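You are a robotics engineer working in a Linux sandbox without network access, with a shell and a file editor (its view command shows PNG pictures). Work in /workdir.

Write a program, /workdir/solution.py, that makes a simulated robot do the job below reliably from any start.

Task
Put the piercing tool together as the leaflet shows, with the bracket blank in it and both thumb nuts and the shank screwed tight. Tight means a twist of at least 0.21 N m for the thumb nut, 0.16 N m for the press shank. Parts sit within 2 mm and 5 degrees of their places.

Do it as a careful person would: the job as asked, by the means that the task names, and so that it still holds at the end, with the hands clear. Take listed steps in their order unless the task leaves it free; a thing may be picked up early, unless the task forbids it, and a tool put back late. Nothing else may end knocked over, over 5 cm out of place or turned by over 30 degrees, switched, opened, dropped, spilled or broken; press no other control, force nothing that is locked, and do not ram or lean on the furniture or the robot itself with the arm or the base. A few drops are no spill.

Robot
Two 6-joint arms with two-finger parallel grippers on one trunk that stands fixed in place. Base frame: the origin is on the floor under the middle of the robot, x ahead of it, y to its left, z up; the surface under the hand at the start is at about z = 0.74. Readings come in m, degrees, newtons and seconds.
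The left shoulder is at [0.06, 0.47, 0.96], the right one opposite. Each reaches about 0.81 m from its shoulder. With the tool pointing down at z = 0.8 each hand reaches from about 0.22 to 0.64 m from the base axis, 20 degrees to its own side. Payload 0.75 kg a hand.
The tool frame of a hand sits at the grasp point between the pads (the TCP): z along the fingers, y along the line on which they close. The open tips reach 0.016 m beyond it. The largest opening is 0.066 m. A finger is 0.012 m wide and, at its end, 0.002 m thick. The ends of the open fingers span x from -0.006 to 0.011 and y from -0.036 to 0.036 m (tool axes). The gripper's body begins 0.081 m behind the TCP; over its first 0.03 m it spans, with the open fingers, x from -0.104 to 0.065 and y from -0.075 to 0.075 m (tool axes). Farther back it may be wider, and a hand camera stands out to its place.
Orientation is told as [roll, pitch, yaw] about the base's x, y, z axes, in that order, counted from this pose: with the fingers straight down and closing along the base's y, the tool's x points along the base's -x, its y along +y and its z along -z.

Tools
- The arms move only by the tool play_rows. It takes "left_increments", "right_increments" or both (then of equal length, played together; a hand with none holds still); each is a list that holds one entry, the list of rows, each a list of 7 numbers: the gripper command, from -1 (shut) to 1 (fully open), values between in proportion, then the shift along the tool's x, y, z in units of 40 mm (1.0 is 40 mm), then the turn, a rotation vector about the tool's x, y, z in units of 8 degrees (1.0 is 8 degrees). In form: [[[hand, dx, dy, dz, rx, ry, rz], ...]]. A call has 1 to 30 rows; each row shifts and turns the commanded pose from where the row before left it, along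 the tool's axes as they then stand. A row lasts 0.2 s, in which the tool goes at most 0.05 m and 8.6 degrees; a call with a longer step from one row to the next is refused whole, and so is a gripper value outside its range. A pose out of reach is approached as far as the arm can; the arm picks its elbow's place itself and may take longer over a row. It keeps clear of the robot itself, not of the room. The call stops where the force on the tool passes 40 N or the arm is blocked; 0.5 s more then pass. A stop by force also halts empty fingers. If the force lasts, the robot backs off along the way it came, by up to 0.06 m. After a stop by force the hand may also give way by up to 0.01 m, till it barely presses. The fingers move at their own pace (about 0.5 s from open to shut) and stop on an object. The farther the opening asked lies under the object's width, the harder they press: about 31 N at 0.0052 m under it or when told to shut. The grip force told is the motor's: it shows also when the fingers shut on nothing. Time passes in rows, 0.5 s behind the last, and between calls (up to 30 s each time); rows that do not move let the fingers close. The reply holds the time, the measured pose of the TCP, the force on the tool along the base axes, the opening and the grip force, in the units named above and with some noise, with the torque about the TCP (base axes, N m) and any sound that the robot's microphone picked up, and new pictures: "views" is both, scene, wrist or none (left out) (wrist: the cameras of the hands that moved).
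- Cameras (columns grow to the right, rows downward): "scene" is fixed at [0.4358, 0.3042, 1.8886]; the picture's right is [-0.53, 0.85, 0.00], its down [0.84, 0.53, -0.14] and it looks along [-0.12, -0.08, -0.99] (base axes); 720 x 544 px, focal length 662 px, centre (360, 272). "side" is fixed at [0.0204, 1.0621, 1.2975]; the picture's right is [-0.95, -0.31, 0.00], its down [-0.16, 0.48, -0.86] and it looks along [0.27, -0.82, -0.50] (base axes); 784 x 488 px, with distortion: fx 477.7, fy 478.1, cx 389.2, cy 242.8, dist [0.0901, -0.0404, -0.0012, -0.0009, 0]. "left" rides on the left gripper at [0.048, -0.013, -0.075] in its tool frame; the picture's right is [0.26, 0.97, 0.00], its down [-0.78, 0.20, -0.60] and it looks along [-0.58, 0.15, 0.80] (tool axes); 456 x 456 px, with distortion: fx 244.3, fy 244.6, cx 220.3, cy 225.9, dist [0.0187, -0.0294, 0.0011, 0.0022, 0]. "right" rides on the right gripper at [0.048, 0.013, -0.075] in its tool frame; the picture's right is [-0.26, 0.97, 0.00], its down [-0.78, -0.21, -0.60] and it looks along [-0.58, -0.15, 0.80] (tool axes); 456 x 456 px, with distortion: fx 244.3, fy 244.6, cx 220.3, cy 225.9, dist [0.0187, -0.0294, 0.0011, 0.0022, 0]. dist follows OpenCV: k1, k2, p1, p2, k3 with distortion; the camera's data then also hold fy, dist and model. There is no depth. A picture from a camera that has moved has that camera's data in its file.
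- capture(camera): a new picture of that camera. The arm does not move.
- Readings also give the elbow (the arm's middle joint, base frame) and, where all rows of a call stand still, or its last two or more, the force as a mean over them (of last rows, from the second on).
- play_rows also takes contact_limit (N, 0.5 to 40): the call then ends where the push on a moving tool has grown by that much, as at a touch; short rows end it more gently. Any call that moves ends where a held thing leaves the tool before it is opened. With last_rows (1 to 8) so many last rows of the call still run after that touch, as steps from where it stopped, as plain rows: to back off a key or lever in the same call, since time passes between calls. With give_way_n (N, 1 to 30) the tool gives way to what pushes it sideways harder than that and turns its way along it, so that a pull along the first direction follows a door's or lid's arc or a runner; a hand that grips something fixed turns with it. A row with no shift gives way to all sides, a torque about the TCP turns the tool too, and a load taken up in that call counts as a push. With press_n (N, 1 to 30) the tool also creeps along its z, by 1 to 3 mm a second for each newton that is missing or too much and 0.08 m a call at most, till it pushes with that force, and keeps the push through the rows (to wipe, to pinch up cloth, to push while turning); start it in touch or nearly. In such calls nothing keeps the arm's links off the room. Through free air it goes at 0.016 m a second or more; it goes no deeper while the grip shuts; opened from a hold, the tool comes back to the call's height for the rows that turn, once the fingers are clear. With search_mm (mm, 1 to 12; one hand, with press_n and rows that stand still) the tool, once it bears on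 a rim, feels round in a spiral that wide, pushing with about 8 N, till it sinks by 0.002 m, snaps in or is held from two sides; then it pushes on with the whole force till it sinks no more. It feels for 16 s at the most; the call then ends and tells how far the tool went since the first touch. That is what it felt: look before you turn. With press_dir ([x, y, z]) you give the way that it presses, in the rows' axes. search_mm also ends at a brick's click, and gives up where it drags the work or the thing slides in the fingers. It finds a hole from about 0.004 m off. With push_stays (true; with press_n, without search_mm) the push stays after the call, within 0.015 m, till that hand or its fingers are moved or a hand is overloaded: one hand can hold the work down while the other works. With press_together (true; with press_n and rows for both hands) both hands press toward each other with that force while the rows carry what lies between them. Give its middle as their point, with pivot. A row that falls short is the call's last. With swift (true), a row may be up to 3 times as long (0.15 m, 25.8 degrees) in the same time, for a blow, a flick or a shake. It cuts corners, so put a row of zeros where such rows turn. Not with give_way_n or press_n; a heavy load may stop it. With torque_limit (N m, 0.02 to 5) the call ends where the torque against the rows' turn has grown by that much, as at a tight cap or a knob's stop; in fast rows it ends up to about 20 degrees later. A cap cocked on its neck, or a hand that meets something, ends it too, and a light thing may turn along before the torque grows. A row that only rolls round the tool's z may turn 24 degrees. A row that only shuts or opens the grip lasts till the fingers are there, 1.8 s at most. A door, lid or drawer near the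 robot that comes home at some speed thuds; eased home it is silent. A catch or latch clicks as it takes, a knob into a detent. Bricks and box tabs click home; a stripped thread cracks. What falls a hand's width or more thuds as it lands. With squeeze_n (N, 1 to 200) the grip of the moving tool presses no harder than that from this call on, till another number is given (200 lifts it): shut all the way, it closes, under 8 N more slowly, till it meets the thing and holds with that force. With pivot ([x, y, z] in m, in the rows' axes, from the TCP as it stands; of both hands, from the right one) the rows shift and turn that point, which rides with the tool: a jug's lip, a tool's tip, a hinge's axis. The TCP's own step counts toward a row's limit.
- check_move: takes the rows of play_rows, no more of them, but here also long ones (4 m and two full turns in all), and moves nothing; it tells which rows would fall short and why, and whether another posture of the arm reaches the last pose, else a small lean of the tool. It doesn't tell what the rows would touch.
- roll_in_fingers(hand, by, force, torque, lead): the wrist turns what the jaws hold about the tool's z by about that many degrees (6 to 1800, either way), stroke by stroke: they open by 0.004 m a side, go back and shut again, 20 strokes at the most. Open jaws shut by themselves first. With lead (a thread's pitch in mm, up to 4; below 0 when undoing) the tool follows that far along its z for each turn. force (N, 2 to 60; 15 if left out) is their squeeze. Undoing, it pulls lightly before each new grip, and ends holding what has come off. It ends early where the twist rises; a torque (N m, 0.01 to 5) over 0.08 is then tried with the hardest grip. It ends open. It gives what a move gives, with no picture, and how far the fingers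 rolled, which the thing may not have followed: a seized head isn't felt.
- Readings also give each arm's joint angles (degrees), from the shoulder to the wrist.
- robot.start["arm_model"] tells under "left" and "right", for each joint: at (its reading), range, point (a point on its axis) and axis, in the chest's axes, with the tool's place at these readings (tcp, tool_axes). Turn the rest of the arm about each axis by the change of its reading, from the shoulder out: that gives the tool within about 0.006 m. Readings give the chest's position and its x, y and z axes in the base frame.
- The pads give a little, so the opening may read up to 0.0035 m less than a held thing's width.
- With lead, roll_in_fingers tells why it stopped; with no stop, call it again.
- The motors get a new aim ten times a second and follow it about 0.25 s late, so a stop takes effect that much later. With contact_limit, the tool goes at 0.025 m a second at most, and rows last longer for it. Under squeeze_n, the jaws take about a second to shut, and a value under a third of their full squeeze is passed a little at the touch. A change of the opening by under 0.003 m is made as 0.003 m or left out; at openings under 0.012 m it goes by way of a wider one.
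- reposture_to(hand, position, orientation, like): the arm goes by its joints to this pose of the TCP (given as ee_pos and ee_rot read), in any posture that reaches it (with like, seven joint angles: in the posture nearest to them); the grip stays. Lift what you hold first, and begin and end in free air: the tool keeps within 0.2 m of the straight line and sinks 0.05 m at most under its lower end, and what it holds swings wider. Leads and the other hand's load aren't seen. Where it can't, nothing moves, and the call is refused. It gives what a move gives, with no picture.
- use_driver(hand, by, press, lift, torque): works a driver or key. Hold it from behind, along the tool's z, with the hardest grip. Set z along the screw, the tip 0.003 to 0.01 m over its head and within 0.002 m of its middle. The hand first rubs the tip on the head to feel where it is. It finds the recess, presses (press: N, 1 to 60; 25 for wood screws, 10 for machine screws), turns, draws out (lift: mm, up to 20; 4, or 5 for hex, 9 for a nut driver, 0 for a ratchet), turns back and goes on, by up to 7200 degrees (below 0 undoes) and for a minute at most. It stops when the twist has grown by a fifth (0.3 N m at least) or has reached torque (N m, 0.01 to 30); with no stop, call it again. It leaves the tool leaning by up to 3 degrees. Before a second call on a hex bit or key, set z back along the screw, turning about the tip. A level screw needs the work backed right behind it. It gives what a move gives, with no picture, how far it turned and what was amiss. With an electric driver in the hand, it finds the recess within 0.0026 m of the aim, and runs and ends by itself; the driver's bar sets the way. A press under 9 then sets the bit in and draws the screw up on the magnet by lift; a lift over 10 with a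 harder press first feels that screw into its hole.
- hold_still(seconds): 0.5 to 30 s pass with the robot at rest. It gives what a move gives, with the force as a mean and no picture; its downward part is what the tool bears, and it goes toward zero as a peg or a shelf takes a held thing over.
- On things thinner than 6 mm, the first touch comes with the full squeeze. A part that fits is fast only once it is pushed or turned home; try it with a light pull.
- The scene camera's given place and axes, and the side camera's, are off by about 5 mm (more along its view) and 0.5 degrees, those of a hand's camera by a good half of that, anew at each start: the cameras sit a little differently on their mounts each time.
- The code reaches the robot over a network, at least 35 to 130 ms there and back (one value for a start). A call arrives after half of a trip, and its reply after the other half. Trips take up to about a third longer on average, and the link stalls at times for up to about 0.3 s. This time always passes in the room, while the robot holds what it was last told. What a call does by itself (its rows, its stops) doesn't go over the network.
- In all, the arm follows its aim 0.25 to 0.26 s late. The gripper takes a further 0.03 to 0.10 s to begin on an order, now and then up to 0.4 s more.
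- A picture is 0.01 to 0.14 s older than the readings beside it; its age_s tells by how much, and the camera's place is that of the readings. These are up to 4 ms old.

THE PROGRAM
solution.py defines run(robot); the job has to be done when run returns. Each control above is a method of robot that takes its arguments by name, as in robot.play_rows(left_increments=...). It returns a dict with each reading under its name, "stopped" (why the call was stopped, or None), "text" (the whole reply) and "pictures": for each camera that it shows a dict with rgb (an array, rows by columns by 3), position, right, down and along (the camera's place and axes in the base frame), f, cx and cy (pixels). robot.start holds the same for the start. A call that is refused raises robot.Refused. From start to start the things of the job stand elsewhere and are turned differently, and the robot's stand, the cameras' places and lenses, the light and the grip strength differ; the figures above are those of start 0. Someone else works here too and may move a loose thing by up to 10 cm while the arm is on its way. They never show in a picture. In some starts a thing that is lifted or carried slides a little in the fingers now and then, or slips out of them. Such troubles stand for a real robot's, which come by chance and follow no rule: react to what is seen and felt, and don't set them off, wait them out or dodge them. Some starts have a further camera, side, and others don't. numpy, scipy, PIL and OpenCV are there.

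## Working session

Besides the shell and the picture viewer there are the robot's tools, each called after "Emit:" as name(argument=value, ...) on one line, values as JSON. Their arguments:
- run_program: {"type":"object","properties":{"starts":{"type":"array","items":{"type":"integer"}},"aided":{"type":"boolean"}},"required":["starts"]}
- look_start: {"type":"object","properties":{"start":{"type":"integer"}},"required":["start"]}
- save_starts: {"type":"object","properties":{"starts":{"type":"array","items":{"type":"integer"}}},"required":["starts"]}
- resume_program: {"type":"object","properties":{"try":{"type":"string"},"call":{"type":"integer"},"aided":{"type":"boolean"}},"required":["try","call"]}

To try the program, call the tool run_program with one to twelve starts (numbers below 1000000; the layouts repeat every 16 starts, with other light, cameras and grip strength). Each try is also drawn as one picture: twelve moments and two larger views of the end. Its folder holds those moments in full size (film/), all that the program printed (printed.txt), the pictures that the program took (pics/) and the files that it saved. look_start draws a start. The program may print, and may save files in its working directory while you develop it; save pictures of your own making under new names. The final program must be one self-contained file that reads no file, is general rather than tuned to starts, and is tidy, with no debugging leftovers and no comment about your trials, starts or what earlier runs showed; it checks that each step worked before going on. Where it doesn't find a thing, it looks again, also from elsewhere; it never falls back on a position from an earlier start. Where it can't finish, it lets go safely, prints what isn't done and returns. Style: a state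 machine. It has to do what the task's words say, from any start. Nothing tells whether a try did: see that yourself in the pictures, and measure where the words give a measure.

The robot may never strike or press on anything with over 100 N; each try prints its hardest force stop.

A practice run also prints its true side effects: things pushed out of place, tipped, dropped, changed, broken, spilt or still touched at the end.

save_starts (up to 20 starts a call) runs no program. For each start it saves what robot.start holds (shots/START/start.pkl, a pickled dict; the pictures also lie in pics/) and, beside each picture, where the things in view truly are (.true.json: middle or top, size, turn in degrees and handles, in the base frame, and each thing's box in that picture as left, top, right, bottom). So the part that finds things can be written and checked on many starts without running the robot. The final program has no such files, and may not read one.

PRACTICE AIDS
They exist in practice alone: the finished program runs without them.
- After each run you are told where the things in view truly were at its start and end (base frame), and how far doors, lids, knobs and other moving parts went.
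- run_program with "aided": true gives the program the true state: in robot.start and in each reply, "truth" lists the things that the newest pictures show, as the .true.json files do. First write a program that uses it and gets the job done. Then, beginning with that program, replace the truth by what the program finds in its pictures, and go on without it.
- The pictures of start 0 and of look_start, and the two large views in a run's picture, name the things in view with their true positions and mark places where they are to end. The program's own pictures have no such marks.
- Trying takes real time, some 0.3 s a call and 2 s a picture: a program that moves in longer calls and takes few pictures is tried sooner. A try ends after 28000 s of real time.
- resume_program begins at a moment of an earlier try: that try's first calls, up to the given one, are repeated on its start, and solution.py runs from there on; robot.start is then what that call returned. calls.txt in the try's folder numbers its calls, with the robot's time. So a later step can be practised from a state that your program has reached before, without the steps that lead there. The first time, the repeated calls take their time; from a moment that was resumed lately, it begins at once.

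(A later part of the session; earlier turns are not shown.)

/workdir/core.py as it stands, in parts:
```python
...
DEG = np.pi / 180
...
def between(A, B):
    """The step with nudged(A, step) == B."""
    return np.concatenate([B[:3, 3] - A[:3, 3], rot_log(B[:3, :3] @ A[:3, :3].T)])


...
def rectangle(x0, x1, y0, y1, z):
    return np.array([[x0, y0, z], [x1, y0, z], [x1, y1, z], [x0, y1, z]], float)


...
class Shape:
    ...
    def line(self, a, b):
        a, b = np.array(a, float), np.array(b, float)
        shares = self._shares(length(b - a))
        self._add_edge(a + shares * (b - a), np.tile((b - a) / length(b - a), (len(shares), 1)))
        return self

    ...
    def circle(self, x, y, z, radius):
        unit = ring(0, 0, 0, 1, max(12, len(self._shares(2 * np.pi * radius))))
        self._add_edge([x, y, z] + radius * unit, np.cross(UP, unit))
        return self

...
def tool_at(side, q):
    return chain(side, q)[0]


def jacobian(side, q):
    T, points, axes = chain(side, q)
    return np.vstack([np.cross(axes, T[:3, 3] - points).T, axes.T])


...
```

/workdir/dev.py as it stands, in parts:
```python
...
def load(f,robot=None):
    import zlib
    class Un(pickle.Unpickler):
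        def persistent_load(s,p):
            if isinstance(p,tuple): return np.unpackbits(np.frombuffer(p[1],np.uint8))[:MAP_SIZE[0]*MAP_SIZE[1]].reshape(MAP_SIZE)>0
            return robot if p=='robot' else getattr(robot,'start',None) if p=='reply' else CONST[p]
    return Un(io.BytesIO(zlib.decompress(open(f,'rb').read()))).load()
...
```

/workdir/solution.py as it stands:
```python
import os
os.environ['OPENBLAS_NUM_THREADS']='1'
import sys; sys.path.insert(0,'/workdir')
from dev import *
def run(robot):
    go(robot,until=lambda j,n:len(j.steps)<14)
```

```bash
cd /workdir; cut -c1-210 runs/008_start0/log.txt | head -150; wc -l core.py; tail -3 runs/008_start0/calls.txt | cut -c1-200
```

```text
[0 0s] STATE take_stock die plate cpu 0
[1 4s]    move l 399.5 off [ 1.  -1.4 -4.9 -0.8 -0.8 -0. ] F [-0.5  2.9  1.9]  
[3 12s]    move r 758.8 off [ -0.4   1.5 -13.8   2.4  -0.6  -0.3] F [ 0.4 -2.6  1.9]  
[4 12s]    survey4 4.1s + leaflet(611,196,-89) base(386,150,-89) top plate(486,-29,97) punch plate(505,508,135) die plate(280,351,83) block(385,-72,90) blank(284,620,57) shank/(284,69,-166) nut(294,-252) nut(30
[4 12s]    see4 base True 0.89 n1273 d1.1 [-0.5  0.6 -1.2  0.3 -0.3 -0.7]
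[6 27s]    move r 853.7 off [ -6.2  -2.7 -23.5  -2.2   0.8   0.1] F [-1.6 -7.5 -1.7]  
[7 28s]    see7 base True 0.82 n1815 d2.4 [13.2 -5.3 -2.8 -1.5  0.1 -2.2]
[7 28s]    see7 leaflet True 1.00 n73 d0.5 [ 4.1  5.3  0.2  0.  -0.  -0.2]
[9 38s]    move r 91.7 off [ 1.3 -0.3  0.8 -0.3 -0.2  0.5] F [-4.  -4.7 -0.4]  
[10 39s]    see10 base True 0.83 n1579 d2.3 [-3.1  0.2 -1.4 -0.8  0.5  0. ]
[10 39s]    see10 leaflet True 1.00 n152 d0.3 [ 0.4 -0.1  0.1  0.   0.  -0.3]
[11 45s]    move r 65.7 off [-1.6  0.  -5.8 -0.6  0.7 -0.7] F [-0.8 -0.5  0. ]  
[12 46s]    see12 base True 0.76 n2178 d1.4 [-0.9  0.  -0.6 -0.1  0.4  0.1]
[12 46s]    see12 leaflet True 0.99 n561 d4.8 [ 5.4 14.1  2.7  0.1 -2.3 -0.1]
[14 55s]    move r 861.9 off [  3.8   0.3 -20.2   2.6  -1.3   0.2] F [-0.4 -2.1  0.2]  
[15 61s]    move l 644.0 off [ -1.9   3.7 -11.6   1.9   1.   -0. ] F [-3.2  4.3 -1.1]  
[16 62s]    see16 base True 0.84 n1822 d1.3 [-5.1 -5.8 -0.1 -0.7 -0.1  1.8]
[16 62s]    see16 leaflet True 0.96 n172 d0.1 [-0.3 -0.  -0.2 -0.  -0.   0. ]
[17 68s]    move l 48.2 off [ 2.2  0.1 -1.1 -0.   0.1  0.7] F [-3.1  3.2 -0.8]  
[18 69s]    see18 base True 0.84 n2007 d1.2 [-0.3  1.7 -0.7  0.3 -0.1 -0. ]
[20 78s]    move l 43.7 off [-0.5 -1.  -1.2  0.1 -0.2 -1.2] F [ 1.2 -0.7  2.2]  
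[21 79s]    see21 base True 0.82 n1504 d1.3 [ 0.7 -0.5  0.4 -0.3 -0.3 -0.1]
[21 79s]    see21 leaflet True 0.99 n145 d0.2 [-0.7 -0.  -0.3  0.  -0.  -0. ]
[22 85s]    move l 666.1 off [ -3.1  -2.8 -11.1  -1.9  -1.    0.6] F [0.1 2.4 1.3]  
[23 85s]    see23 base True 0.89 n1272 d0.5 [-0.   0.   0.2  0.1 -0.  -0. ]
[23 85s]    survey23 2.2s + top plate(489,-21,99) punch plate(506,516,135) die plate(281,357,84) block(391,-65,90) blank(284,626,58) shank/(287,76,-169) nut(300,-248) nut(306,-42) spacer(206,264) die spring(216
[24 93s]    move r 624.1 off [ -3.2  -0.6 -13.5  -0.9   1.8  -0.2] F [-6.2 -0.3 -0.5]  
[25 94s]    survey25 0.2s +  - 
[26 100s]    move r 630.3 off [-0.6 -3.2 -6.5  1.  -1.6  0.2] F [ 1.  -2.6  1.2]  
[27 106s]    move l 552.2 off [-2.6 -2.9 -8.7  0.2  1.6 -0. ] F [-6.3 -2.1 -0.9]  
[28 106s]    survey28 0.2s +  - 
[28 106s] STATE choose die plate cpu 11
[29 112s]    move l 550.8 off [-1.2  1.2 -6.  -0.5 -1.6 -0.6] F [0.4 2.7 1.5]  
[30 112s]    survey30 0.6s + block(391,-65,90) - block(391,-65,90)
[30 112s]    plan die plate(281,357,84) 0.0s left lean 3 cost 0.3 stop None
[30 112s] STATE pick die plate cpu 12
[31 114s]    grip l 66.0 -> 66.0 0.0 
[32 120s]    move l 480.1 off [ 0.7  9.7 -5.6  1.4  0.8  0.8] F [ 0.4 -0.2  1.2]  
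[33 120s]    see33 base True 0.88 n1034 d1.8 [-0.4 -1.2 -1.4  0.4  0.2 -0.1]
[33 120s]    see33 die plate True 0.87 n1990 d4.1 [-1.7  1.9  0.6 -0.5 -0.  -0.7]
[33 120s]    see33 die spring True 0.80 n472 d4.0 [-1.1  0.3 -1.8 -0.1  0.1  0. ]
[34 122s]    grip l 27.0 -> 27.0 0.1 
[35 123s]    move l 19.9 off [ 0.5  0.5  2.3  0.2 -0.2 -0.2] F [0.5 0.  1.4]  
[36 124s]    move l 2.3 off [ 0.3  0.4  0.2  0.3 -0.  -0.2] F [ 0.5 -0.2  1.3]  
[37 126s]    move l 20.1 off [-0.2 -0.2  0.8  0.  -0.1 -0.1] F [-0.2 -1.5  2. ] {'contact_limit': 7} 
[38 126s]    see38 die plate True 0.76 n2436 d1.3 [-0.3 -0.3  0.4 -0.3 -0.1 -0. ]
[39 128s]    grip l 0.0 -> 17.7 30.8 
[39 128s] STATE lift die plate cpu 12
[40 129s]    move l 29.7 off [-2.3  1.7 -2.4  0.2  0.2  0.2] F [ -1.1  -0.9 -10. ]  
[41 130s]    see41 die plate True 0.77 n2134 d0.2 [-0.   0.1  0.  -0.1 -0.1 -0.1]
[41 130s] STATE bring die plate cpu 12
[43 139s]    move l 225.0 off [-1.6  1.4 -6.7  1.   0.3 -0.1] F [ 0.9 -0.9 -5.3]  
[43 139s] STATE insert die plate cpu 13
[44 140s]    see44 base True 0.83 n989 d1.9 [-0.3 -0.7 -1.5 -0.1 -0.2 -0.1]
[44 140s]    see44 die plate True 0.73 n2254 d0.1 [ 0.1  0.  -0.1 -0.1  0.1 -0. ]
[45 141s]    move l 2.1 off [-0.   1.7 -2.2  0.2  0.4  0.1] F [ 2.3 -3.2 -8.7]  
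[46 142s]    move l 2.8 off [-0.1  0.5 -2.2 -0.2  0.4 -0.1] F [ 3.7 -2.4 -9.6]  
[47 143s]    move l 2.2 off [-0.1  0.9 -2.1  0.   0.3 -0.3] F [ 2.6 -2.2 -9.3]  
[48 144s]    move l 2.3 off [-0.7  0.3 -0.2  0.1  0.2 -0.1] F [ 4.3 -3.4 -9. ]  
[49 144s]    see49 base True 0.91 n1020 d0.6 [-0.2 -0.2  0.  -0.   0.   0. ]
[49 144s]    see49 die plate True 0.73 n2061 d0.2 [ 0.1 -0.1 -0.2  0.   0.   0. ]
[50 147s]    move l 7.5 off [-0.8  0.5  4.9 -0.2 -0.3 -0.1] F [ 0.2 -1.1 -5.1] {'contact_limit': 6} 
[51 148s]    move l 4.1 off [-2.6  3.9 -2.4  0.4  0.5  0.1] F [-0.4  0.4 -9. ]  
[52 149s]    see52 base True 0.86 n928 d0.5 [ 0.1  0.2 -0.1  0.  -0.  -0. ]
[52 149s]    see52 die plate True 0.73 n2156 d0.1 [ 0.  -0.  -0.1 -0.  -0.   0. ]
[53 150s]    move l 4.4 off [-1.7  0.7  1.2  0.2 -0.1  0.1] F [-1.5  2.2 -6.1]  
[54 151s]    move l 2.2 off [-0.4 -0.3  2.3  0.1 -0.2  0.1] F [-3.2  3.1 -4.4]  
[55 152s]    move l 2.4 off [ 0.4 -0.1  2.6 -0.3  0.1  0.1] F [-4.7  3.1 -4.9]  
[56 152s]    move l 2.6 off [ 0.7 -1.1  1.7 -0.5 -0.1  0.1] F [-1.2  0.5 -5.4]  
[57 153s]    see57 base True 0.90 n1071 d0.9 [ 0.1 -0.3  0.  -0.1 -0.1 -0. ]
[57 153s]    see57 die plate True 0.74 n2128 d0.1 [ 0. -0. -0. -0. -0.  0.]
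[58 154s]    move l 2.1 off [ 0.8 -0.8  1.1 -0.3 -0.2 -0.1] F [ 0.2  0.2 -5.7]  
[59 155s]    move l 1.6 off [-0.4 -0.  -0.2  0.2  0.1 -0.2] F [-2.4  2.2 -5. ]  
[60 157s]    move l 6.7 off [-0.2  0.5  1.   0.3  0.  -0.1] F [-0.9 -0.6 -4.4] {'contact_limit': 6} 
[61 159s]    reply play_rows stopped in row 5 (left hand): the force on the tool changed by as much as was asked; the commanded pose now lies on the row's line, as far along as the tool got ["stopped in row 5 (
[61 159s]    move l 5.0 off [ 0.1  0.4  3.   0.3 -0.  -0.1] F [-0.7  0.6  1.9] {'contact_limit': 7} stopped in row 5 (left hand): the force on the tool changed by as much as was asked; the commanded pose now li
[62 161s]    reply play_rows stopped in row 3 (left hand): the force on the tool changed by as much as was asked; the commanded pose now lies on the row's line, as far along as the tool got ["stopped in row 3 (
[62 161s]    move l 3.0 off [0.3 0.3 2.8 0.1 0.1 0.1] F [-0.1 -0.5 -0.7] {'contact_limit': 7} stopped in row 3 (left hand): the force on the tool changed by as much as was asked; the commanded pose now lies on 
[62 161s] STATE release die plate cpu 14
[63 162s]    grip l 23.0 -> 22.8 0.0 
[64 163s]    move l 14.4 off [-2.1  2.2 -4.1  0.4  0.5 -0.1] F [-0.5  0.2 -1.4]  
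[64 163s] STATE check die plate cpu 14
[65 167s]    move l 66.1 off [-0.6  0.7 -0.1  0.1  0.2  0.6] F [-0.1  1.1 -2.3]  
[66 168s]    see66 base True 0.81 n2416 d1.4 [-0.1 -0.3 -0.  -0.   0.3  0.1]
[66 168s]    see66 die plate True 0.65 n1953 d4.3 [ 0.8  0.5  1.4 -0.  -0.5 -0. ]
[66 168s]    see66 die plate True 0.66 n1954 d0.4 [ 0.2  0.1  0.7  0.  -0.7  0. ]
[66 168s] STATE choose die bush on the right cpu 14
[67 174s]    move l 674.2 off [  6.    1.1 -11.   -2.   -1.1  -0.3] F [0.6 3.  0.8]  
[68 174s]    survey68 0.4s + block(391,-65,91) - block(391,-65,90)
[68 174s]    plan die bush(379,323) 0.1s left lean 6 cost 2.4 stop None
[68 174s]    plan die bush(471,122) 0.1s left lean 6 cost 2.4 stop None
[68 174s] STATE pick die bush on the right cpu 15
[69 176s]    grip l 66.0 -> 66.0 0.1 
[70 181s]    move l 553.5 off [-5.4  5.8 -6.   1.2  0.9 -0.6] F [ 0.8 -1.2  0.6]  
[71 182s]    see71 base True 0.70 n875 d2.0 [-0.3  0.3 -1.1 -0.1 -0.  -0.3]
[71 182s]    see71 die bush True 0.88 n183 d1.9 [-1.4  1.5 -0.6  0.3 -0.3  0. ]
[72 184s]    grip l 25.0 -> 25.2 0.1 
[73 185s]    move l 21.0 off [ 0.9  1.4 -0.7  0.1  0.   0.2] F [ 0.5 -0.2  1.6]  
[74 186s]    move l 18.9 off [ 1.8 -1.   0.8 -0.2 -0.3  0.2] F [ 0.6 -0.4  2.2] {'contact_limit': 7} 
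[75 187s]    see75 die bush True 0.89 n240 d2.8 [ 0.2  0.3 -1.8  0.6 -0.2 -0. ]
[76 188s]    move l 2.7 off [ 1.  -1.1 -0.  -0.3 -0.1  0.1] F [0.2 0.  1.1]  
[77 189s]    move l 1.5 off [ 1.  -0.5 -0.2 -0.1 -0.2 -0.2] F [ 2.1 -0.7 -1.8]  
[78 190s]    grip l 0.0 -> 14.7 30.7 
[78 190s] STATE lift die bush on the right cpu 15
[79 192s]    move l 30.0 off [-0.3  0.3 -1.2 -0.  -0.1 -0.5] F [ 0.6  0.9 -2. ]  
[80 192s]    see80 die bush True 0.81 n163 d0.9 [-0.2  0.3 -0.5 -0.1 -1.1  0. ]
[80 192s] STATE bring die bush on the right cpu 15
[81 199s]    move l 216.3 off [-2.1  0.4 -1.1  0.4 -0.2 -0.8] F [ 0.5 -0.6  1.2]  
[81 199s] STATE insert die bush on the right cpu 16
[82 200s]    see82 base True 0.86 n1151 d1.7 [-0.8 -0.8 -0.4  0.2  0.1  0.1]
[82 200s]    see82 die plate True 0.79 n1793 d3.1 [-0.1 -0.1  0.6 -0.2  0.3 -0.1]
[82 200s]    see82 die bush True 0.88 n134 d0.5 [ 0.6  0.1 -0.6 -0.1  2.2  0. ]
[83 200s]    move l 2.5 off [-1.5  1.3 -1.6  0.4  0.4  0.4] F [-2.7  1.2  0.2]  
[84 201s]    move l 2.5 off [-0.7  1.2 -1.7  0.3  0.3  0.5] F [ 1.1 -2.2 -1.5]  
[85 202s]    move l 2.2 off [ 0.1  0.3 -1.8  0.   0.1  0.2] F [ 3.7 -4.6 -1.8]  
[86 203s]    move l 1.9 off [ 0.2  0.3 -1.4  0.   0.   0.2] F [ 2.8 -3.6 -2.1]  
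[87 204s]    see87 base True 0.85 n978 d0.9 [ 0.1 -0.   0.1  0.1  0.1 -0.1]
[87 204s]    see87 die plate True 0.82 n1778 d2.5 [-0.1  0.   0.6 -0.1  0.2 -0.1]
[87 204s]    see87 die bush True 0.86 n120 d0.3 [-0.3  0.   0.3  0.1  0.   0. ]
[88 205s]    move l 1.8 off [ 0.   0.6 -1.6  0.2 -0.1  0.2] F [ 3.3 -3.2 -2. ]  
[89 206s]    move l 1.7 off [-0.2  0.9 -1.5  0.3  0.   0.2] F [ 1.  -2.3 -2.1]  
[90 207s]    move l 1.7 off [-0.2  1.2 -1.1  0.4  0.1  0.2] F [-0.6 -0.7 -3.6]  
[91 207s]    move l 1.6 off [-1.1  1.1 -0.7  0.3  0.4 -0.4] F [ 0.2  0.5 -1.9]  
[92 210s]    move l 6.4 off [ 1.4 -0.3  2.5 -0.3 -0.1 -0.5] F [ 1.2 -0.9  2. ] {'contact_limit': 6} 
[93 211s]    move l 6.6 off [ 1.3 -0.1 -1.   0.   0.2 -0.4] F [-0.5  0.5 -3.1]  
[95 212s]    see95 base True 0.86 n1081 d1.5 [ 0.1 -0.1  0.1 -0.2 -0.1  0. ]
[95 212s]    see95 die plate True 0.83 n1682 d2.9 [-0.  -0.2  0.2 -0.1  0.4 -0. ]
[95 212s]    see95 die bush True 0.84 n148 d0.2 [ 0.1  0.  -0.  -0.   1.   0. ]
[96 214s]    move l 4.0 off [ 0.2 -0.4  0.   0.   0.  -0.3] F [ 3.1 -3.5 -1.9]  
[97 214s]    see97 base True 0.90 n937 d1.7 [-0.2  0.  -0.2  0.1  0.   0.1]
[97 214s]    see97 die plate True 0.83 n1759 d1.9 [-0.1 -0.1  0.3 -0.   0.2 -0. ]
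[97 214s]    see97 die bush True 0.84 n130 d0.2 [-0.3 -0.   0.4  0.1  0.   0. ]
[98 217s]    move l 7.1 off [ 0.8  0.6  2.4 -0.3 -0.1  0. ] F [ 0.5 -0.6  1.5] {'contact_limit': 6} 
[99 218s]    move l 6.7 off [-0.2  1.2 -2.4 -0.   0.1  0.1] F [ 0.8  0.3 -3.4]  
[100 219s]    see100 base True 0.88 n957 d0.9 [ 0.  -0.1 -0.2  0.1  0.1  0. ]
[100 219s]    see100 die plate True 0.82 n1786 d1.0 [-0.  -0.   0.3 -0.   0.1 -0. ]
[100 219s]    see100 die bush True 0.89 n116 d0.6 [-0.8  0.1  1.   0.1 -0.8  0. ]
[101 220s]    move l 1.2 off [ 1.3  0.1 -0.  -0.2 -0.3  0. ] F [ 0.3 -0.6  0. ]  
[102 221s]    move l 1.3 off [-0.3  1.2  0.5  0.1  0.1  0.1] F [-2.6  4.1  0.5]  
[103 221s]    move l 1.3 off [0.5 0.2 1.6 0.  0.1 0.1] F [-3.8  4.3 -0.3]  
[104 222s]    move l 1.7 off [-0.   0.4 -0.7 -0.2 -0.1  0.1] F [ 1.  -0.4  0.4]  
[105 224s]    move l 6.4 off [ 0.9  0.   2.  -0.1 -0.2  0.2] F [-2.   3.2  0.3] {'contact_limit': 6} 
[106 225s]    move l 7.0 off [ 0.1  1.  -3.   0.3  0.1  0.2] F [-0.9  0.8 -2.4]  
[107 226s]    see107 base True 0.86 n968 d0.9 [-0.1 -0.2 -0.2  0.1  0.  -0. ]
[107 226s]    see107 die plate True 0.80 n1775 d1.1 [-0.1  0.   0.2 -0.   0.1  0. ]
[107 226s]    see107 die bush True 0.88 n118 d0.4 [-0.4  0.1  0.6  0.1 -0.1  0. ]
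[108 227s]    move l 1.2 off [ 0.4 -0.4  0.2 -0.2 -0.1  0.3] F [ 3.4 -5.8 -2.5]  
[109 230s]    move l 7.2 off [-0.1 -0.3  3.1 -0.3  0.  -0.1] F [-0.3 -0.1  2.2] {'contact_limit': 6} 
[110 230s]    move l 5.9 off [-0.7  0.9 -1.9  0.   0.1 -0.1] F [ 0.2  0.1 -2.7]  
[111 231s]    see111 base True 0.87 n1023 d1.0 [-0.1 -0.1 -0.   0.1  0.1  0.1]
1943 core.py
116 237.8 s play_rows
117 239.8 s play_rows
118 240.8 s play_rows
```

```bash
cd /workdir; cat runs/007_start14/solution.py; ls runs/007_start14; cat fr_an.py | head -30; grep -m1 -o "stopped in row 5[^\[]*" runs/008_start0/log.txt | head -1
```

```text
import sys; sys.path.insert(0,'/workdir')
from core import *
import pickle
LOG=[]
def down(p,yaw=0,pitch=0): return pose(rot_z(yaw*DEG)@rot_y(pitch*DEG)@TOOL_DOWN,p)
def run(robot):
    a=Arm(robot,'left');T=down([.38,.2,.95],20)
    a.follow(np.linspace(a.joints,joints_for('left',T),20)[1:])
    aim=a.joints+a.lead
    def step(d,tag,**k):
        nonlocal aim
        A,B=tool_at('left',aim),tool_at('left',aim+d);s=between(A,B);aim=aim+d
        a.play([[1.0,*map(float,s[:3]@A[:3,:3]/ROW_SHIFT),*map(float,s[3:]@A[:3,:3]/ROW_TURN)]],**k)
        r={k:v for k,v in a.reply.items() if k!='pictures'}
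        LOG.append(dict(tag=tag,aim=aim,q=a.joints,o=r,cam=Picture(a.reply['pictures']['left']).told_pose if k else None))
    for i in range(8): step(np.zeros(6),'still',views='wrist')
    for s in (1,-1,1):
        for i in range(22): step(s*np.ones(6)*.1*DEG*np.array([1,1,-1,1,1,1]),'all')
    for j in (2,4,3):
        for s in (-1,1):
            for i in range(14): step(s*np.eye(6)[j]*.1*DEG,'one')
    pickle.dump(LOG,open('log.pkl','wb'))
calls.txt
film
film.png
log.pkl
pics
printed.txt
solution.py
import pickle,sys,numpy as np,kin,cv2
np.set_printoptions(precision=2,suppress=True,linewidth=170)
W=np.zeros((900,1800,3),np.uint8)+255
for si,s in enumerate((1,5,9)):
    D=pickle.load(open(f'runs/004_start{s}/fr.pkl','rb'))
    for hi,h in enumerate(('left','right')):
        qm=lambda o:kin.ik(h,np.array(o[h+'_ee_pos']),kin.RR(o[h+'_ee_rot']),kin.qread(h,o))
        for part in (D[:44],D[44:]):
            C=np.degrees([d[2][h] for d in part]);M=np.degrees([qm(d[3]) for d in part]);E=M-C
            dM=np.diff(M,axis=0)[:31];Em=E[1:32];want=(C[1:]-M[:-1])[:31]
            up=[Em[dM[:,j]>.2,j] for j in range(6)];dn=[Em[dM[:,j]<-.2,j] for j in range(6)]
            mu=np.array([u.mean() for u in up]);md=np.array([u.mean() for u in dn])
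            creep=np.array([np.degrees(qm(d[4])-qm(d[3])) for d in part if d[4]])
            if si!=1: print(s,h,'half',(md-mu)/2,'bias',(md+mu)/2,'sd',np.array([(a.std()+b.std())/2 for a,b in zip(up,dn)]),'| dith',E[32:].mean(0),E[32:].std(0),'creep',np.sqrt((creep**2).mean(0)))
            if si==0 and part is not None:
                for j in range(6):
                    r=hi*2+(0 if part[0] is D[0] else 1);b=(md+mu)[j]/2
                    cv2.rectangle(W,(j*300,r*225),(j*300+299,r*225+224),(0,0,0));cv2.line(W,(j*300,r*225+112),(j*300+299,r*225+112),(200,200,200));cv2.line(W,(j*300+150,r*225),(j*300+150,r*225+224),(200,200,200))
                    for w,m in zip(want[:,j],dM[:,j]): cv2.circle(W,(int(j*300+150+(w+b)*60),int(r*225+112-m*60)),3,(255,0,0),-1)
cv2.imwrite('v/a.png',W)
print([round(b[3]['t']-a[3]['t'],1) for a,b in zip(D[:43],D[1:44])])
stopped in row 5 (left hand): the force on the tool changed by as much as was asked; the commanded pose now lies on the row's line, as far along as the tool got 
```

```bash
cd /workdir; cat > plot.py <<'E'
import cv2,numpy as np
def plots(panels,cols,out='v/a.png',w=300,h=230):
    rows=(len(panels)+cols-1)//cols;W=np.full((rows*h,cols*w,3),255,np.uint8);C=[(200,0,0),(0,0,220),(0,150,0),(0,150,200),(150,0,150),(90,90,90)]
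    for k,(title,series) in enumerate(panels):
        ox,oy=k%cols*w,k//cols*h;X=np.concatenate([s[0] for s in series]);Y=np.concatenate([s[1] for s in series]);x0,x1,y0,y1=X.min(),X.max()+1e-9,Y.min(),Y.max()+1e-9
        f=lambda x,y:(int(ox+8+(x-x0)/(x1-x0)*(w-16)),int(oy+h-8-(y-y0)/(y1-y0)*(h-34)))
        cv2.rectangle(W,(ox,oy),(ox+w-1,oy+h-1),(0,0,0))
        if y0<0<y1: cv2.line(W,f(x0,0),f(x1,0),(200,200,200))
        if x0<0<x1: cv2.line(W,f(0,y0),f(0,y1),(200,200,200))
        for s,c in zip(series,C):
            P=[f(x,y) for x,y in zip(s[0],s[1])]
            for p in P: cv2.circle(W,p,2,c,-1)
            if len(s)>2: cv2.polylines(W,[np.array(P)],False,c)
        cv2.putText(W,f'{title} x{x0:.2f}:{x1:.2f} y{y0:.2f}:{y1:.2f}',(ox+3,oy+14),0,.38,(0,0,0))
    cv2.imwrite(out,W)
E
python - <<'E'
from core import *
from plot import plots
import pickle
L=pickle.load(open('runs/007_start14/log.pkl','rb'))
A=np.array([l['aim'] for l in L])/DEG;Q=np.array([l['q'] for l in L])/DEG
Tq=np.array([jacobian('left',l['q']).T@np.r_[l['o']['left_contact_force'],l['o']['left_ft_torque']] for l in L])
n=np.arange(len(L))
P=[(f'j{j} aim,q',[(n,A[:,j]-A[0,j],1),(n,Q[:,j]-A[0,j],1)]) for j in range(6)]+[(f'j{j} tau vs lead',[(A[:,j]-Q[:,j],Tq[:,j])]) for j in range(6)]
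plots(P,3,w=430,h=220)
for j in range(6):
    p=np.polyfit(A[:,j]-Q[:,j],Tq[:,j],1);print(j,p,np.std(Tq[:,j]-np.polyval(p,A[:,j]-Q[:,j])))
E
```

```text
0 [-0.10962886 -0.03990456] 0.21889005299600164
1 [0.23466382 0.06734353] 0.2658767781572656
2 [-1.65401135  0.4167988 ] 0.6485737916095431
3 [-0.28458042 -0.00430274] 0.10115056073670622
4 [-0.42748682 -0.00592125] 0.5054783236979471
5 [-0.0776953  -0.01001464] 0.03361016444188966
```

View /workdir/v/a.png

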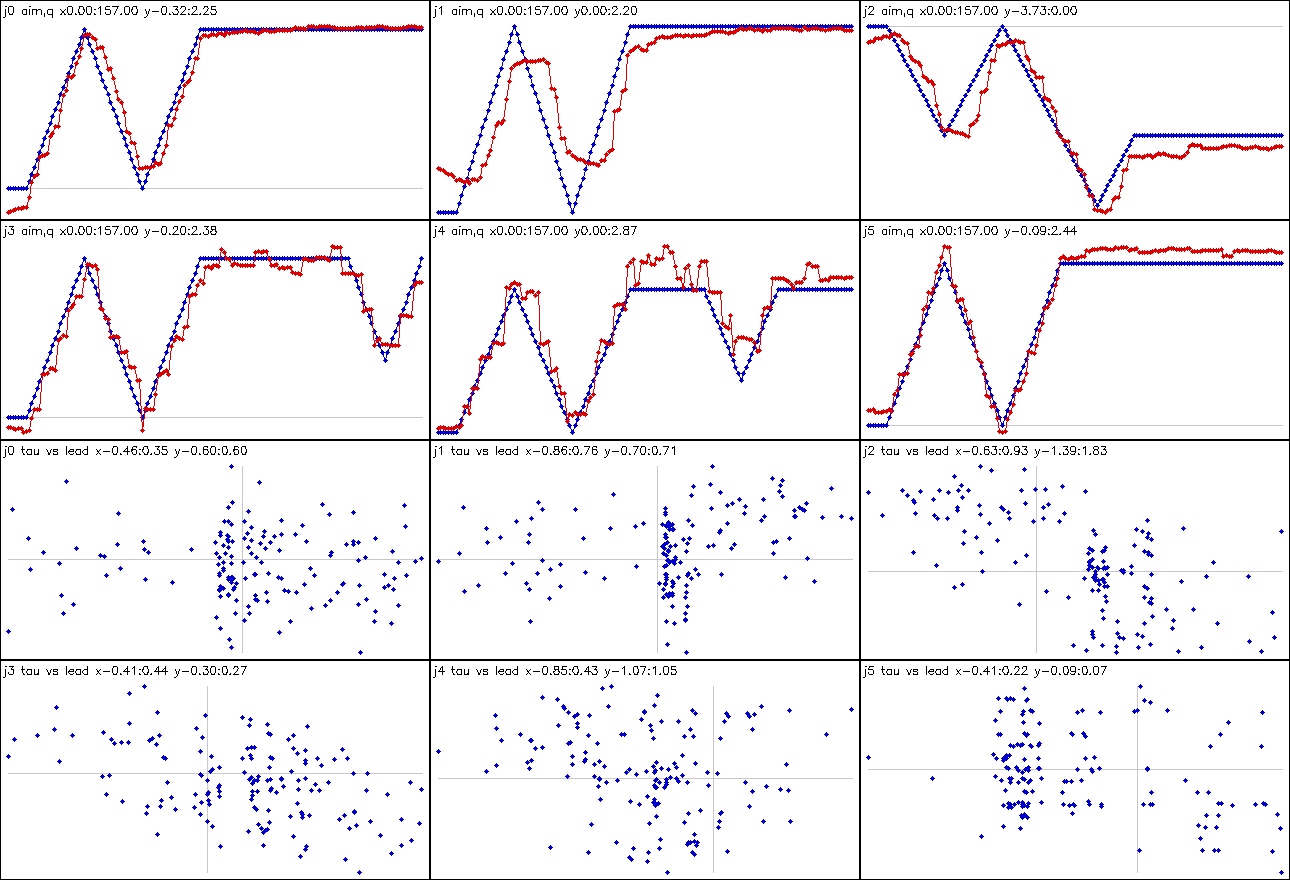

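```bash
cd /workdir; python - <<'E'
from core import *
import pickle
np.set_printoptions(precision=2,suppress=True,linewidth=170)
L=pickle.load(open('runs/007_start14/log.pkl','rb'))
A=np.array([l['aim'] for l in L]);Q=np.array([l['q'] for l in L])
U=np.array([1e3]*3+[1/DEG]*3)
print('step',between(tool_at('left',A[10]),tool_at('left',A[11]))*U)
for i in list(range(9,30))+list(range(76,88))+list(range(104,114)):
    print(i,((Q[i]-Q[i-1])/DEG*100).round().astype(int),((A[i]-Q[i])/DEG*100).round().astype(int),L[i]['o']['left_contact_force'],round(L[i]['o']['t']-L[i-1]['o']['t'],1))
E
```

```text
step [ 0.78  0.74 -0.23  0.14  0.02 -0.03]
9 [21 -1  6 17  2 -2] [ 11 -17  -4  21  10   1] [-0.2, -0.6, -1.2] 0.7
10 [ 8 -2  1 13 30 22] [ 12  -5 -15  18 -10 -11] [-0.8, 1.0, -0.6] 0.9
11 [ 2  2 -4 -1 -1  6] [ 20   3 -21  29   1  -7] [-0.1, 0.3, -0.9] 0.8
12 [ 23  -3   0   1 -10  21] [  7  16 -31  38  21 -19] [-0.2, -1.4, 0.3] 0.8
13 [  3   5 -11  48  38   0] [ 14  21 -30   0  -7  -8] [-2.3, 1.7, -0.9] 0.8
14 [ 0 -1 -3  0  1  0] [ 24  32 -37  10   2   2] [-2.1, 0.9, -1.0] 0.8
15 [ 4  0 -2  1  0  2] [ 31  42 -46  19  12  10] [-2.3, 1.6, -0.7] 0.8
16 [ 23   3 -27   7  44  26] [ 17  49 -28  22 -21  -6] [-3.0, 2.5, -1.4] 0.8
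17 [ 4 14 -5  0  5  2] [ 23  45 -34  31 -16   2] [-3.4, 0.8, 0.0] 0.8
18 [ 9  1 -5 -3 -1 10] [ 24  54 -39  44  -5   2] [-2.9, 2.3, -0.7] 0.8
19 [ 0 10 -2 41  0 -1] [ 34  54 -46  13   5  13] [-2.8, 2.1, -0.8] 0.8
20 [22  6 -6  3  0 16] [ 22  58 -51  20  15   7] [-2.8, 3.1, -0.8] 0.9
21 [ 21  16 -22   4  21  35] [ 10  52 -38  26   3 -18] [-2.2, 2.1, -0.2] 0.8
22 [ 7 13 -4 -1  2  4] [ 13  48 -44  37  11 -11] [-3.0, 2.1, -1.3] 0.8
23 [19  4 -5 36 -2 19] [  5  54 -49  12  24 -21] [-3.6, 1.8, -0.7] 0.7
24 [-1 -1 -1  4 -2 -1] [ 16  65 -58  18  35 -10] [-1.7, 2.3, -0.8] 0.8
25 [ 3  3 -5  4  2  6] [ 23  72 -63  24  43  -5] [-3.2, 2.7, -0.8] 0.9
26 [ 16  25 -44  11  86  22] [ 17  57 -29  23 -33 -18] [-2.9, 3.0, -0.8] 0.8
27 [  9  21 -18   0  -1  10] [ 17  45 -21  33 -21 -17] [-3.0, 2.3, -0.2] 0.8
28 [ 11  15 -26   1   7  11] [ 16  41  -6  42 -18 -18] [-4.0, 2.0, -0.7] 0.8
29 [19  4 -6 24  3 16] [  7  47 -10  28 -11 -24] [-2.6, 1.4, -0.1] 1.0
76 [-2  1  0  2  3 -1] [  9  25 -18  11  -9  -5] [-2.4, 1.1, -0.5] 0.8
77 [  3  -3 -23  -3  34   2] [  6  27  -4  13 -43  -8] [-2.7, 2.5, -0.6] 0.8
78 [-1 -2 -1  4 -1 -1] [  7  29 -13  10 -42  -7] [-2.6, 1.6, -1.0] 0.8
79 [ 0  0 -2  0  0  0] [  7  29 -21  10 -42  -7] [-2.7, 2.2, -0.3] 0.8
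80 [  2   8 -26  -1  11   2] [  5  22  -5  11 -53  -9] [-4.1, 2.4, -1.6] 0.9
81 [  0   0  -4  24 -14   1] [  5  21 -10 -12 -39 -10] [-2.0, 1.1, -1.2] 0.9
82 [-3  1 -8 -4  0 -1] [  8  20 -12  -9 -38  -9] [-2.7, 2.5, -0.2] 0.8
83 [  3   5 -27  -8  10   8] [  4  15   5  -1 -48 -17] [-3.3, 2.9, 0.3] 0.9
84 [ -1   1 -15  -2  -2   0] [  6  13  10   1 -46 -17] [-3.3, 2.7, -1.2] 0.9
85 [ 1  1 -3 -8  2  2] [  4  13   3   9 -48 -19] [-2.2, 2.0, -0.3] 0.8
86 [  1  -2 -26   2  19   1] [  3  14  19   7 -67 -19] [-2.3, 3.1, -1.3] 0.8
87 [ 0  0 -2  0  0  0] [  3  14  11   7 -67 -19] [-2.4, 2.0, -0.7] 0.8
104 [ 1  2 -1  0 -1  0] [  1   7  43  13 -26 -15] [1.2, -1.2, 0.2] 0.8
105 [-1  0  1  0  0  0] [  1   7  42  13 -36 -15] [0.6, -0.3, 0.5] 0.8
106 [1 0 1 0 0 0] [  0   6  41  12 -45 -15] [-0.5, -0.8, 0.9] 0.9
107 [0 0 0 0 0 0] [  0   6  41  12 -55 -15] [-1.0, 1.6, 0.5] 0.8
108 [  2  -1  -3  -6 -47   1] [ -1   7  44  19 -18 -16] [1.1, -1.3, 1.2] 0.8
109 [ 1 -1  3 -2 -5  1] [ -3   7  41  21 -23 -17] [0.6, -2.0, 0.0] 0.8
110 [-1 -2  5  0 -3  0] [ -2   9  36  21 -30 -17] [0.5, 0.6, 0.0] 0.8
111 [ 0  2 -2 -2 20  0] [ -2   7  38  22 -60 -17] [-2.3, 1.4, 0.0] 0.8
112 [  0   0   2  21 -60   1] [ -2   7  36   1  -9 -18] [-0.5, -0.6, -0.2] 0.9
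113 [ 0  1 -1  1 20  0] [ -1   6  37   0 -40 -18] [-1.3, 0.2, -0.6] 1.0
```

```bash
cd /workdir && ls && wc -l src/*.py && cat build.py mk.py dev.py
```

```text
__pycache__
base.pkl
blank.pkl
block.pkl
build.py
cal.py
cal_base.py
cal_finger.py
cal_more.py
cal_parts.py
core.py
crop.py
dev.py
die.pkl
exp_survey.py
fr_an.py
kfit.py
kin.py
m.py
mk.py
mont.py
nut.pkl
pics
plot.py
pp.pkl
punch.pkl
runs
shank.pkl
shots
show.py
solution.py
src
start0
t_col.py
t_ekf.py
t_err.py
t_find.py
t_grip.py
tp.pkl
v
xlib.py
  113 src/s10_geometry.py
  115 src/s20_shape.py
  101 src/s25_parts.py
  100 src/s27_kinds.py
   77 src/s30_picture.py
   89 src/s35_fit.py
   72 src/s40_kinematics.py
   17 src/s42_body.py
   88 src/s44_belief.py
  109 src/s45_arm.py
   64 src/s47_hand.py
  196 src/s50_table.py
   75 src/s55_clear.py
  207 src/s60_bench.py
  144 src/s65_plan.py
  118 src/s70_moves.py
  258 src/s80_job.py
 1943 total
import glob,sys
def build(out,pat='/workdir/src/s*.py',extra=''):
    s=''.join(open(f).read() for f in sorted(glob.glob(pat)))
    open(out,'w').write(s.rstrip()+'\n'+extra)
if __name__=='__main__': build('/workdir/core.py')
import sys,build
build.build('/workdir/core.py')
open('/workdir/solution.py','w').write("import os\nos.environ['OPENBLAS_NUM_THREADS']='1'\nimport sys; sys.path.insert(0,'/workdir')\nfrom dev import *\n"+(sys.argv[2]+'\n' if len(sys.argv)>2 else '')+"def run(robot):\n    go(robot,"+(sys.argv[1] if len(sys.argv)>1 else '')+")\n")
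"""development wrapper: logs, overlays, checkpoints"""
import sys,os,pickle,time,traceback,io,glob
sys.path.insert(0,'/workdir')
import core
from core import *
np.set_printoptions(precision=1,suppress=True,linewidth=200)
U=np.array([1e3]*3+[1/DEG]*3)
class G: calls=0; t=0; log=None; views=[]; n=0; job=None; truth=None; rec=[]
def log(*a):
    s=' '.join(str(x) for x in a)
    if G.log: G.log.write(f'[{G.calls} {G.t:.0f}s] {s}\n');G.log.flush()
    else: print(s)
class Proxy:
    def __init__(s,r): s._r=r;s.start=r.start;s.Refused=r.Refused
    def __getattr__(s,n):
        f=getattr(s._r,n)
        def g(**k):
            G.calls+=1;o=f(**k);G.t=o.get('t',G.t)
            ex=[l for l in o['text'].split('\n') if not l.startswith(('t:','left_','right_','chest','left joints','right joints')) and l.strip()]
            if (ex or o.get('stopped')) and n!='capture': log('   reply',n,o.get('stopped'),ex)
            if o.get('truth'): G.truth=o['truth']
            return o
        return g
CONST={}
def consts():
    for k in core.KINDS:
        CONST['k'+k.name]=k
        for i,r in enumerate(k.rests): CONST[f'r{k.name}{i}']=r
    for i,s in enumerate(core.STEPS): CONST[f's{i}']=s
consts();IDS={id(v):k for k,v in CONST.items()}
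class Pk(pickle.Pickler):
    def persistent_id(s,o):
        if isinstance(o,Proxy) or getattr(o,'is_robot',0) is True: return 'robot'
        if isinstance(o,dict) and 'text' in o and 'stopped' in o: return 'reply'
        if isinstance(o,np.ndarray) and o.shape==MAP_SIZE and o.dtype==bool: return ('m',np.packbits(o).tobytes())
        return IDS.get(id(o))
def save(o,f):
    import zlib;b=io.BytesIO();Pk(b).dump(o);open(f,'wb').write(zlib.compress(b.getvalue(),1))
def load(f,robot=None):
    import zlib
    class Un(pickle.Unpickler):
        def persistent_load(s,p):
            if isinstance(p,tuple): return np.unpackbits(np.frombuffer(p[1],np.uint8))[:MAP_SIZE[0]*MAP_SIZE[1]].reshape(MAP_SIZE)>0
            return robot if p=='robot' else getattr(robot,'start',None) if p=='reply' else CONST[p]
    return Un(io.BytesIO(zlib.decompress(open(f,'rb').read()))).load()
def wrap(owner,name):
    def deco(g):
        f=getattr(owner,name);setattr(owner,name,lambda *a,**k:g(f,*a,**k))
    return deco
@wrap(View,'__init__')
def _(f,v,*a):
    f(v,*a);v.id=G.calls;v.marks=[];flush();G.views=[v]
    if G.log and G.job: save((G.job,v.hand.side if v.hand else 'scene'),f'w/v{v.id}.pk')
def overlay(v):
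    a=cv2.resize(v.picture.rgb[:,:,::-1].astype(np.uint8),None,fx=2,fy=2,interpolation=cv2.INTER_CUBIC)
    a=cv2.LUT(a,(255*(np.arange(256)/255)**.75).astype(np.uint8))
    for o in v.marks:
        for p,fd in zip(o.pixels,o.found):
            x,y=np.round(2*p+.5).astype(int)
            if 0<=x<a.shape[1]-1 and 0<=y<a.shape[0]-1: a[y:y+2,x:x+2]=(0,255,0) if fd>.4 else (0,0,255)
    cv2.putText(a,str(v.id),(8,30),0,1,(0,255,255),2);return a
def flush():
    for v in G.views:
        if G.log: cv2.imwrite(f'w/o{v.id}.jpg',overlay(v),[cv2.IMWRITE_JPEG_QUALITY,92])
    G.views=[]
@wrap(View,'fit')
def _(f,v,thing,*a,**k):
    o=f(v,thing,*a,**k);v.last=o;return o
@wrap(View,'observe')
def _(f,v,thing,*a,**k):
    E=thing.seen_from(v.camera)[0];r=f(v,thing,*a,**k);o=v.last
    if o:
        v.marks.append(o);R=(v.hand.pose[:3,:3].T if isinstance(thing.parent,Hand) else np.eye(3))@v.camera.pose[:3,:3]
        log(f'   see{v.id} {thing.kind.name} {r} {o.share:.2f} n{o.spans.sum():.0f} d{length(o.deviation):.1f}'+' JUMP'*bool(o.jumped),axes_change(R)@between(E,o.pose)*U)
    return r
def tname(t):
    x,y,a=t.place;return f"{t.kind.name.replace('piercing ','').replace('brass ','').replace('thumb ','').replace('wooden ','').replace('bracket ','').replace('press ','')}{'/'*t.kind.rests.index(t.rest)}({x*1e3:.0f},{y*1e3:.0f}"+(f",{a/DEG:.0f})" if t.rest.period else ")")
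@wrap(Bench,'survey')
def _(f,b,v,*a,**k):
    old=list(b.things);t0=time.process_time();r=f(b,v,*a,**k)
    log(f'   survey{v.id} {time.process_time()-t0:.1f}s +',' '.join(tname(t) for t in b.things if t not in old),'-',' '.join(tname(t) for t in old if t not in b.things));return r
@wrap(Planner,'first_leg')
def _(f,p,*a,**k):
    t0=time.process_time();l=f(p,*a,**k)
    log(f'   plan {tname(p.thing)} {time.process_time()-t0:.1f}s',l and f"{l.hand.side} lean {np.arctan2(-l.grasp[0,2],-l.grasp[2,2])/DEG:.0f} cost {l.cost:.1f} stop {l.stop and (p.kind.rests.index(l.stop[0]),np.array(l.stop[1])*[1e3,1e3,1/DEG])}");return l
@wrap(Arm,'follow')
def _(f,h,path,*a,**k):
    q0,l0=h.joints,h.lead;r=f(h,path,*a,**k);T=tool_at(h.side,path[-1]);d=length(T[:3,3]-tool_at(h.side,q0)[:3,3])
    G.rec.append(dict(call=G.calls,side=h.side,q0=q0,l0=l0,goal=path[-1],q=h.joints,lead=h.lead,k=k,a=a,r=r,f=h.force))
    log(f'   move {h.side[0]} {d*1e3:.1f} off',between(T,h.read_pose)*U,'F',h.force,k or '',r or '');return r
@wrap(Arm,'set_opening')
def _(f,h,o,**k):
    r=f(h,o,**k);log(f'   grip {h.side[0]} {o*1e3:.1f} -> {h.opening*1e3:.1f}',h.reply[h.side+'_grasp_force'],k or '');return r
def go(robot,resume=None,until=None,first=None,hook=None):
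    os.makedirs('w',exist_ok=True);G.log=open('log.txt','w');R=Proxy(robot)
    if resume:
        job,name,G.calls=load(resume,R);name=first or name
        for h in job.bench.hands:
            if h.side+'_joint angles' in robot.start: h.note(robot.start)
    else: job,name=Job(R),'take_stock'
    G.job=job;state=getattr(job,name)
    if hook: hook(job)
    try:
        while state:
            name=state.__name__;save((job,name,G.calls),f'w/c{G.calls}_{name}.pk')
            log('STATE',name,job.steps[0].name if job.steps else '',f'cpu {time.process_time():.0f}')
            if until and until(job,name): break
            state=job.advance(state) if hasattr(job,'advance') else state()
    except Exception as e:
        log('EXC',traceback.format_exc());print('EXC',repr(e)[:200],traceback.format_exc().split('\n')[-4].strip()[:90])
    finally:
        flush();pickle.dump(G.rec,open('rec.pkl','wb'))
        print('end',name,job.steps[0].name if job.steps else 'ALL',f'calls {G.calls} t {G.t:.0f} cpu {time.process_time():.0f}')
```

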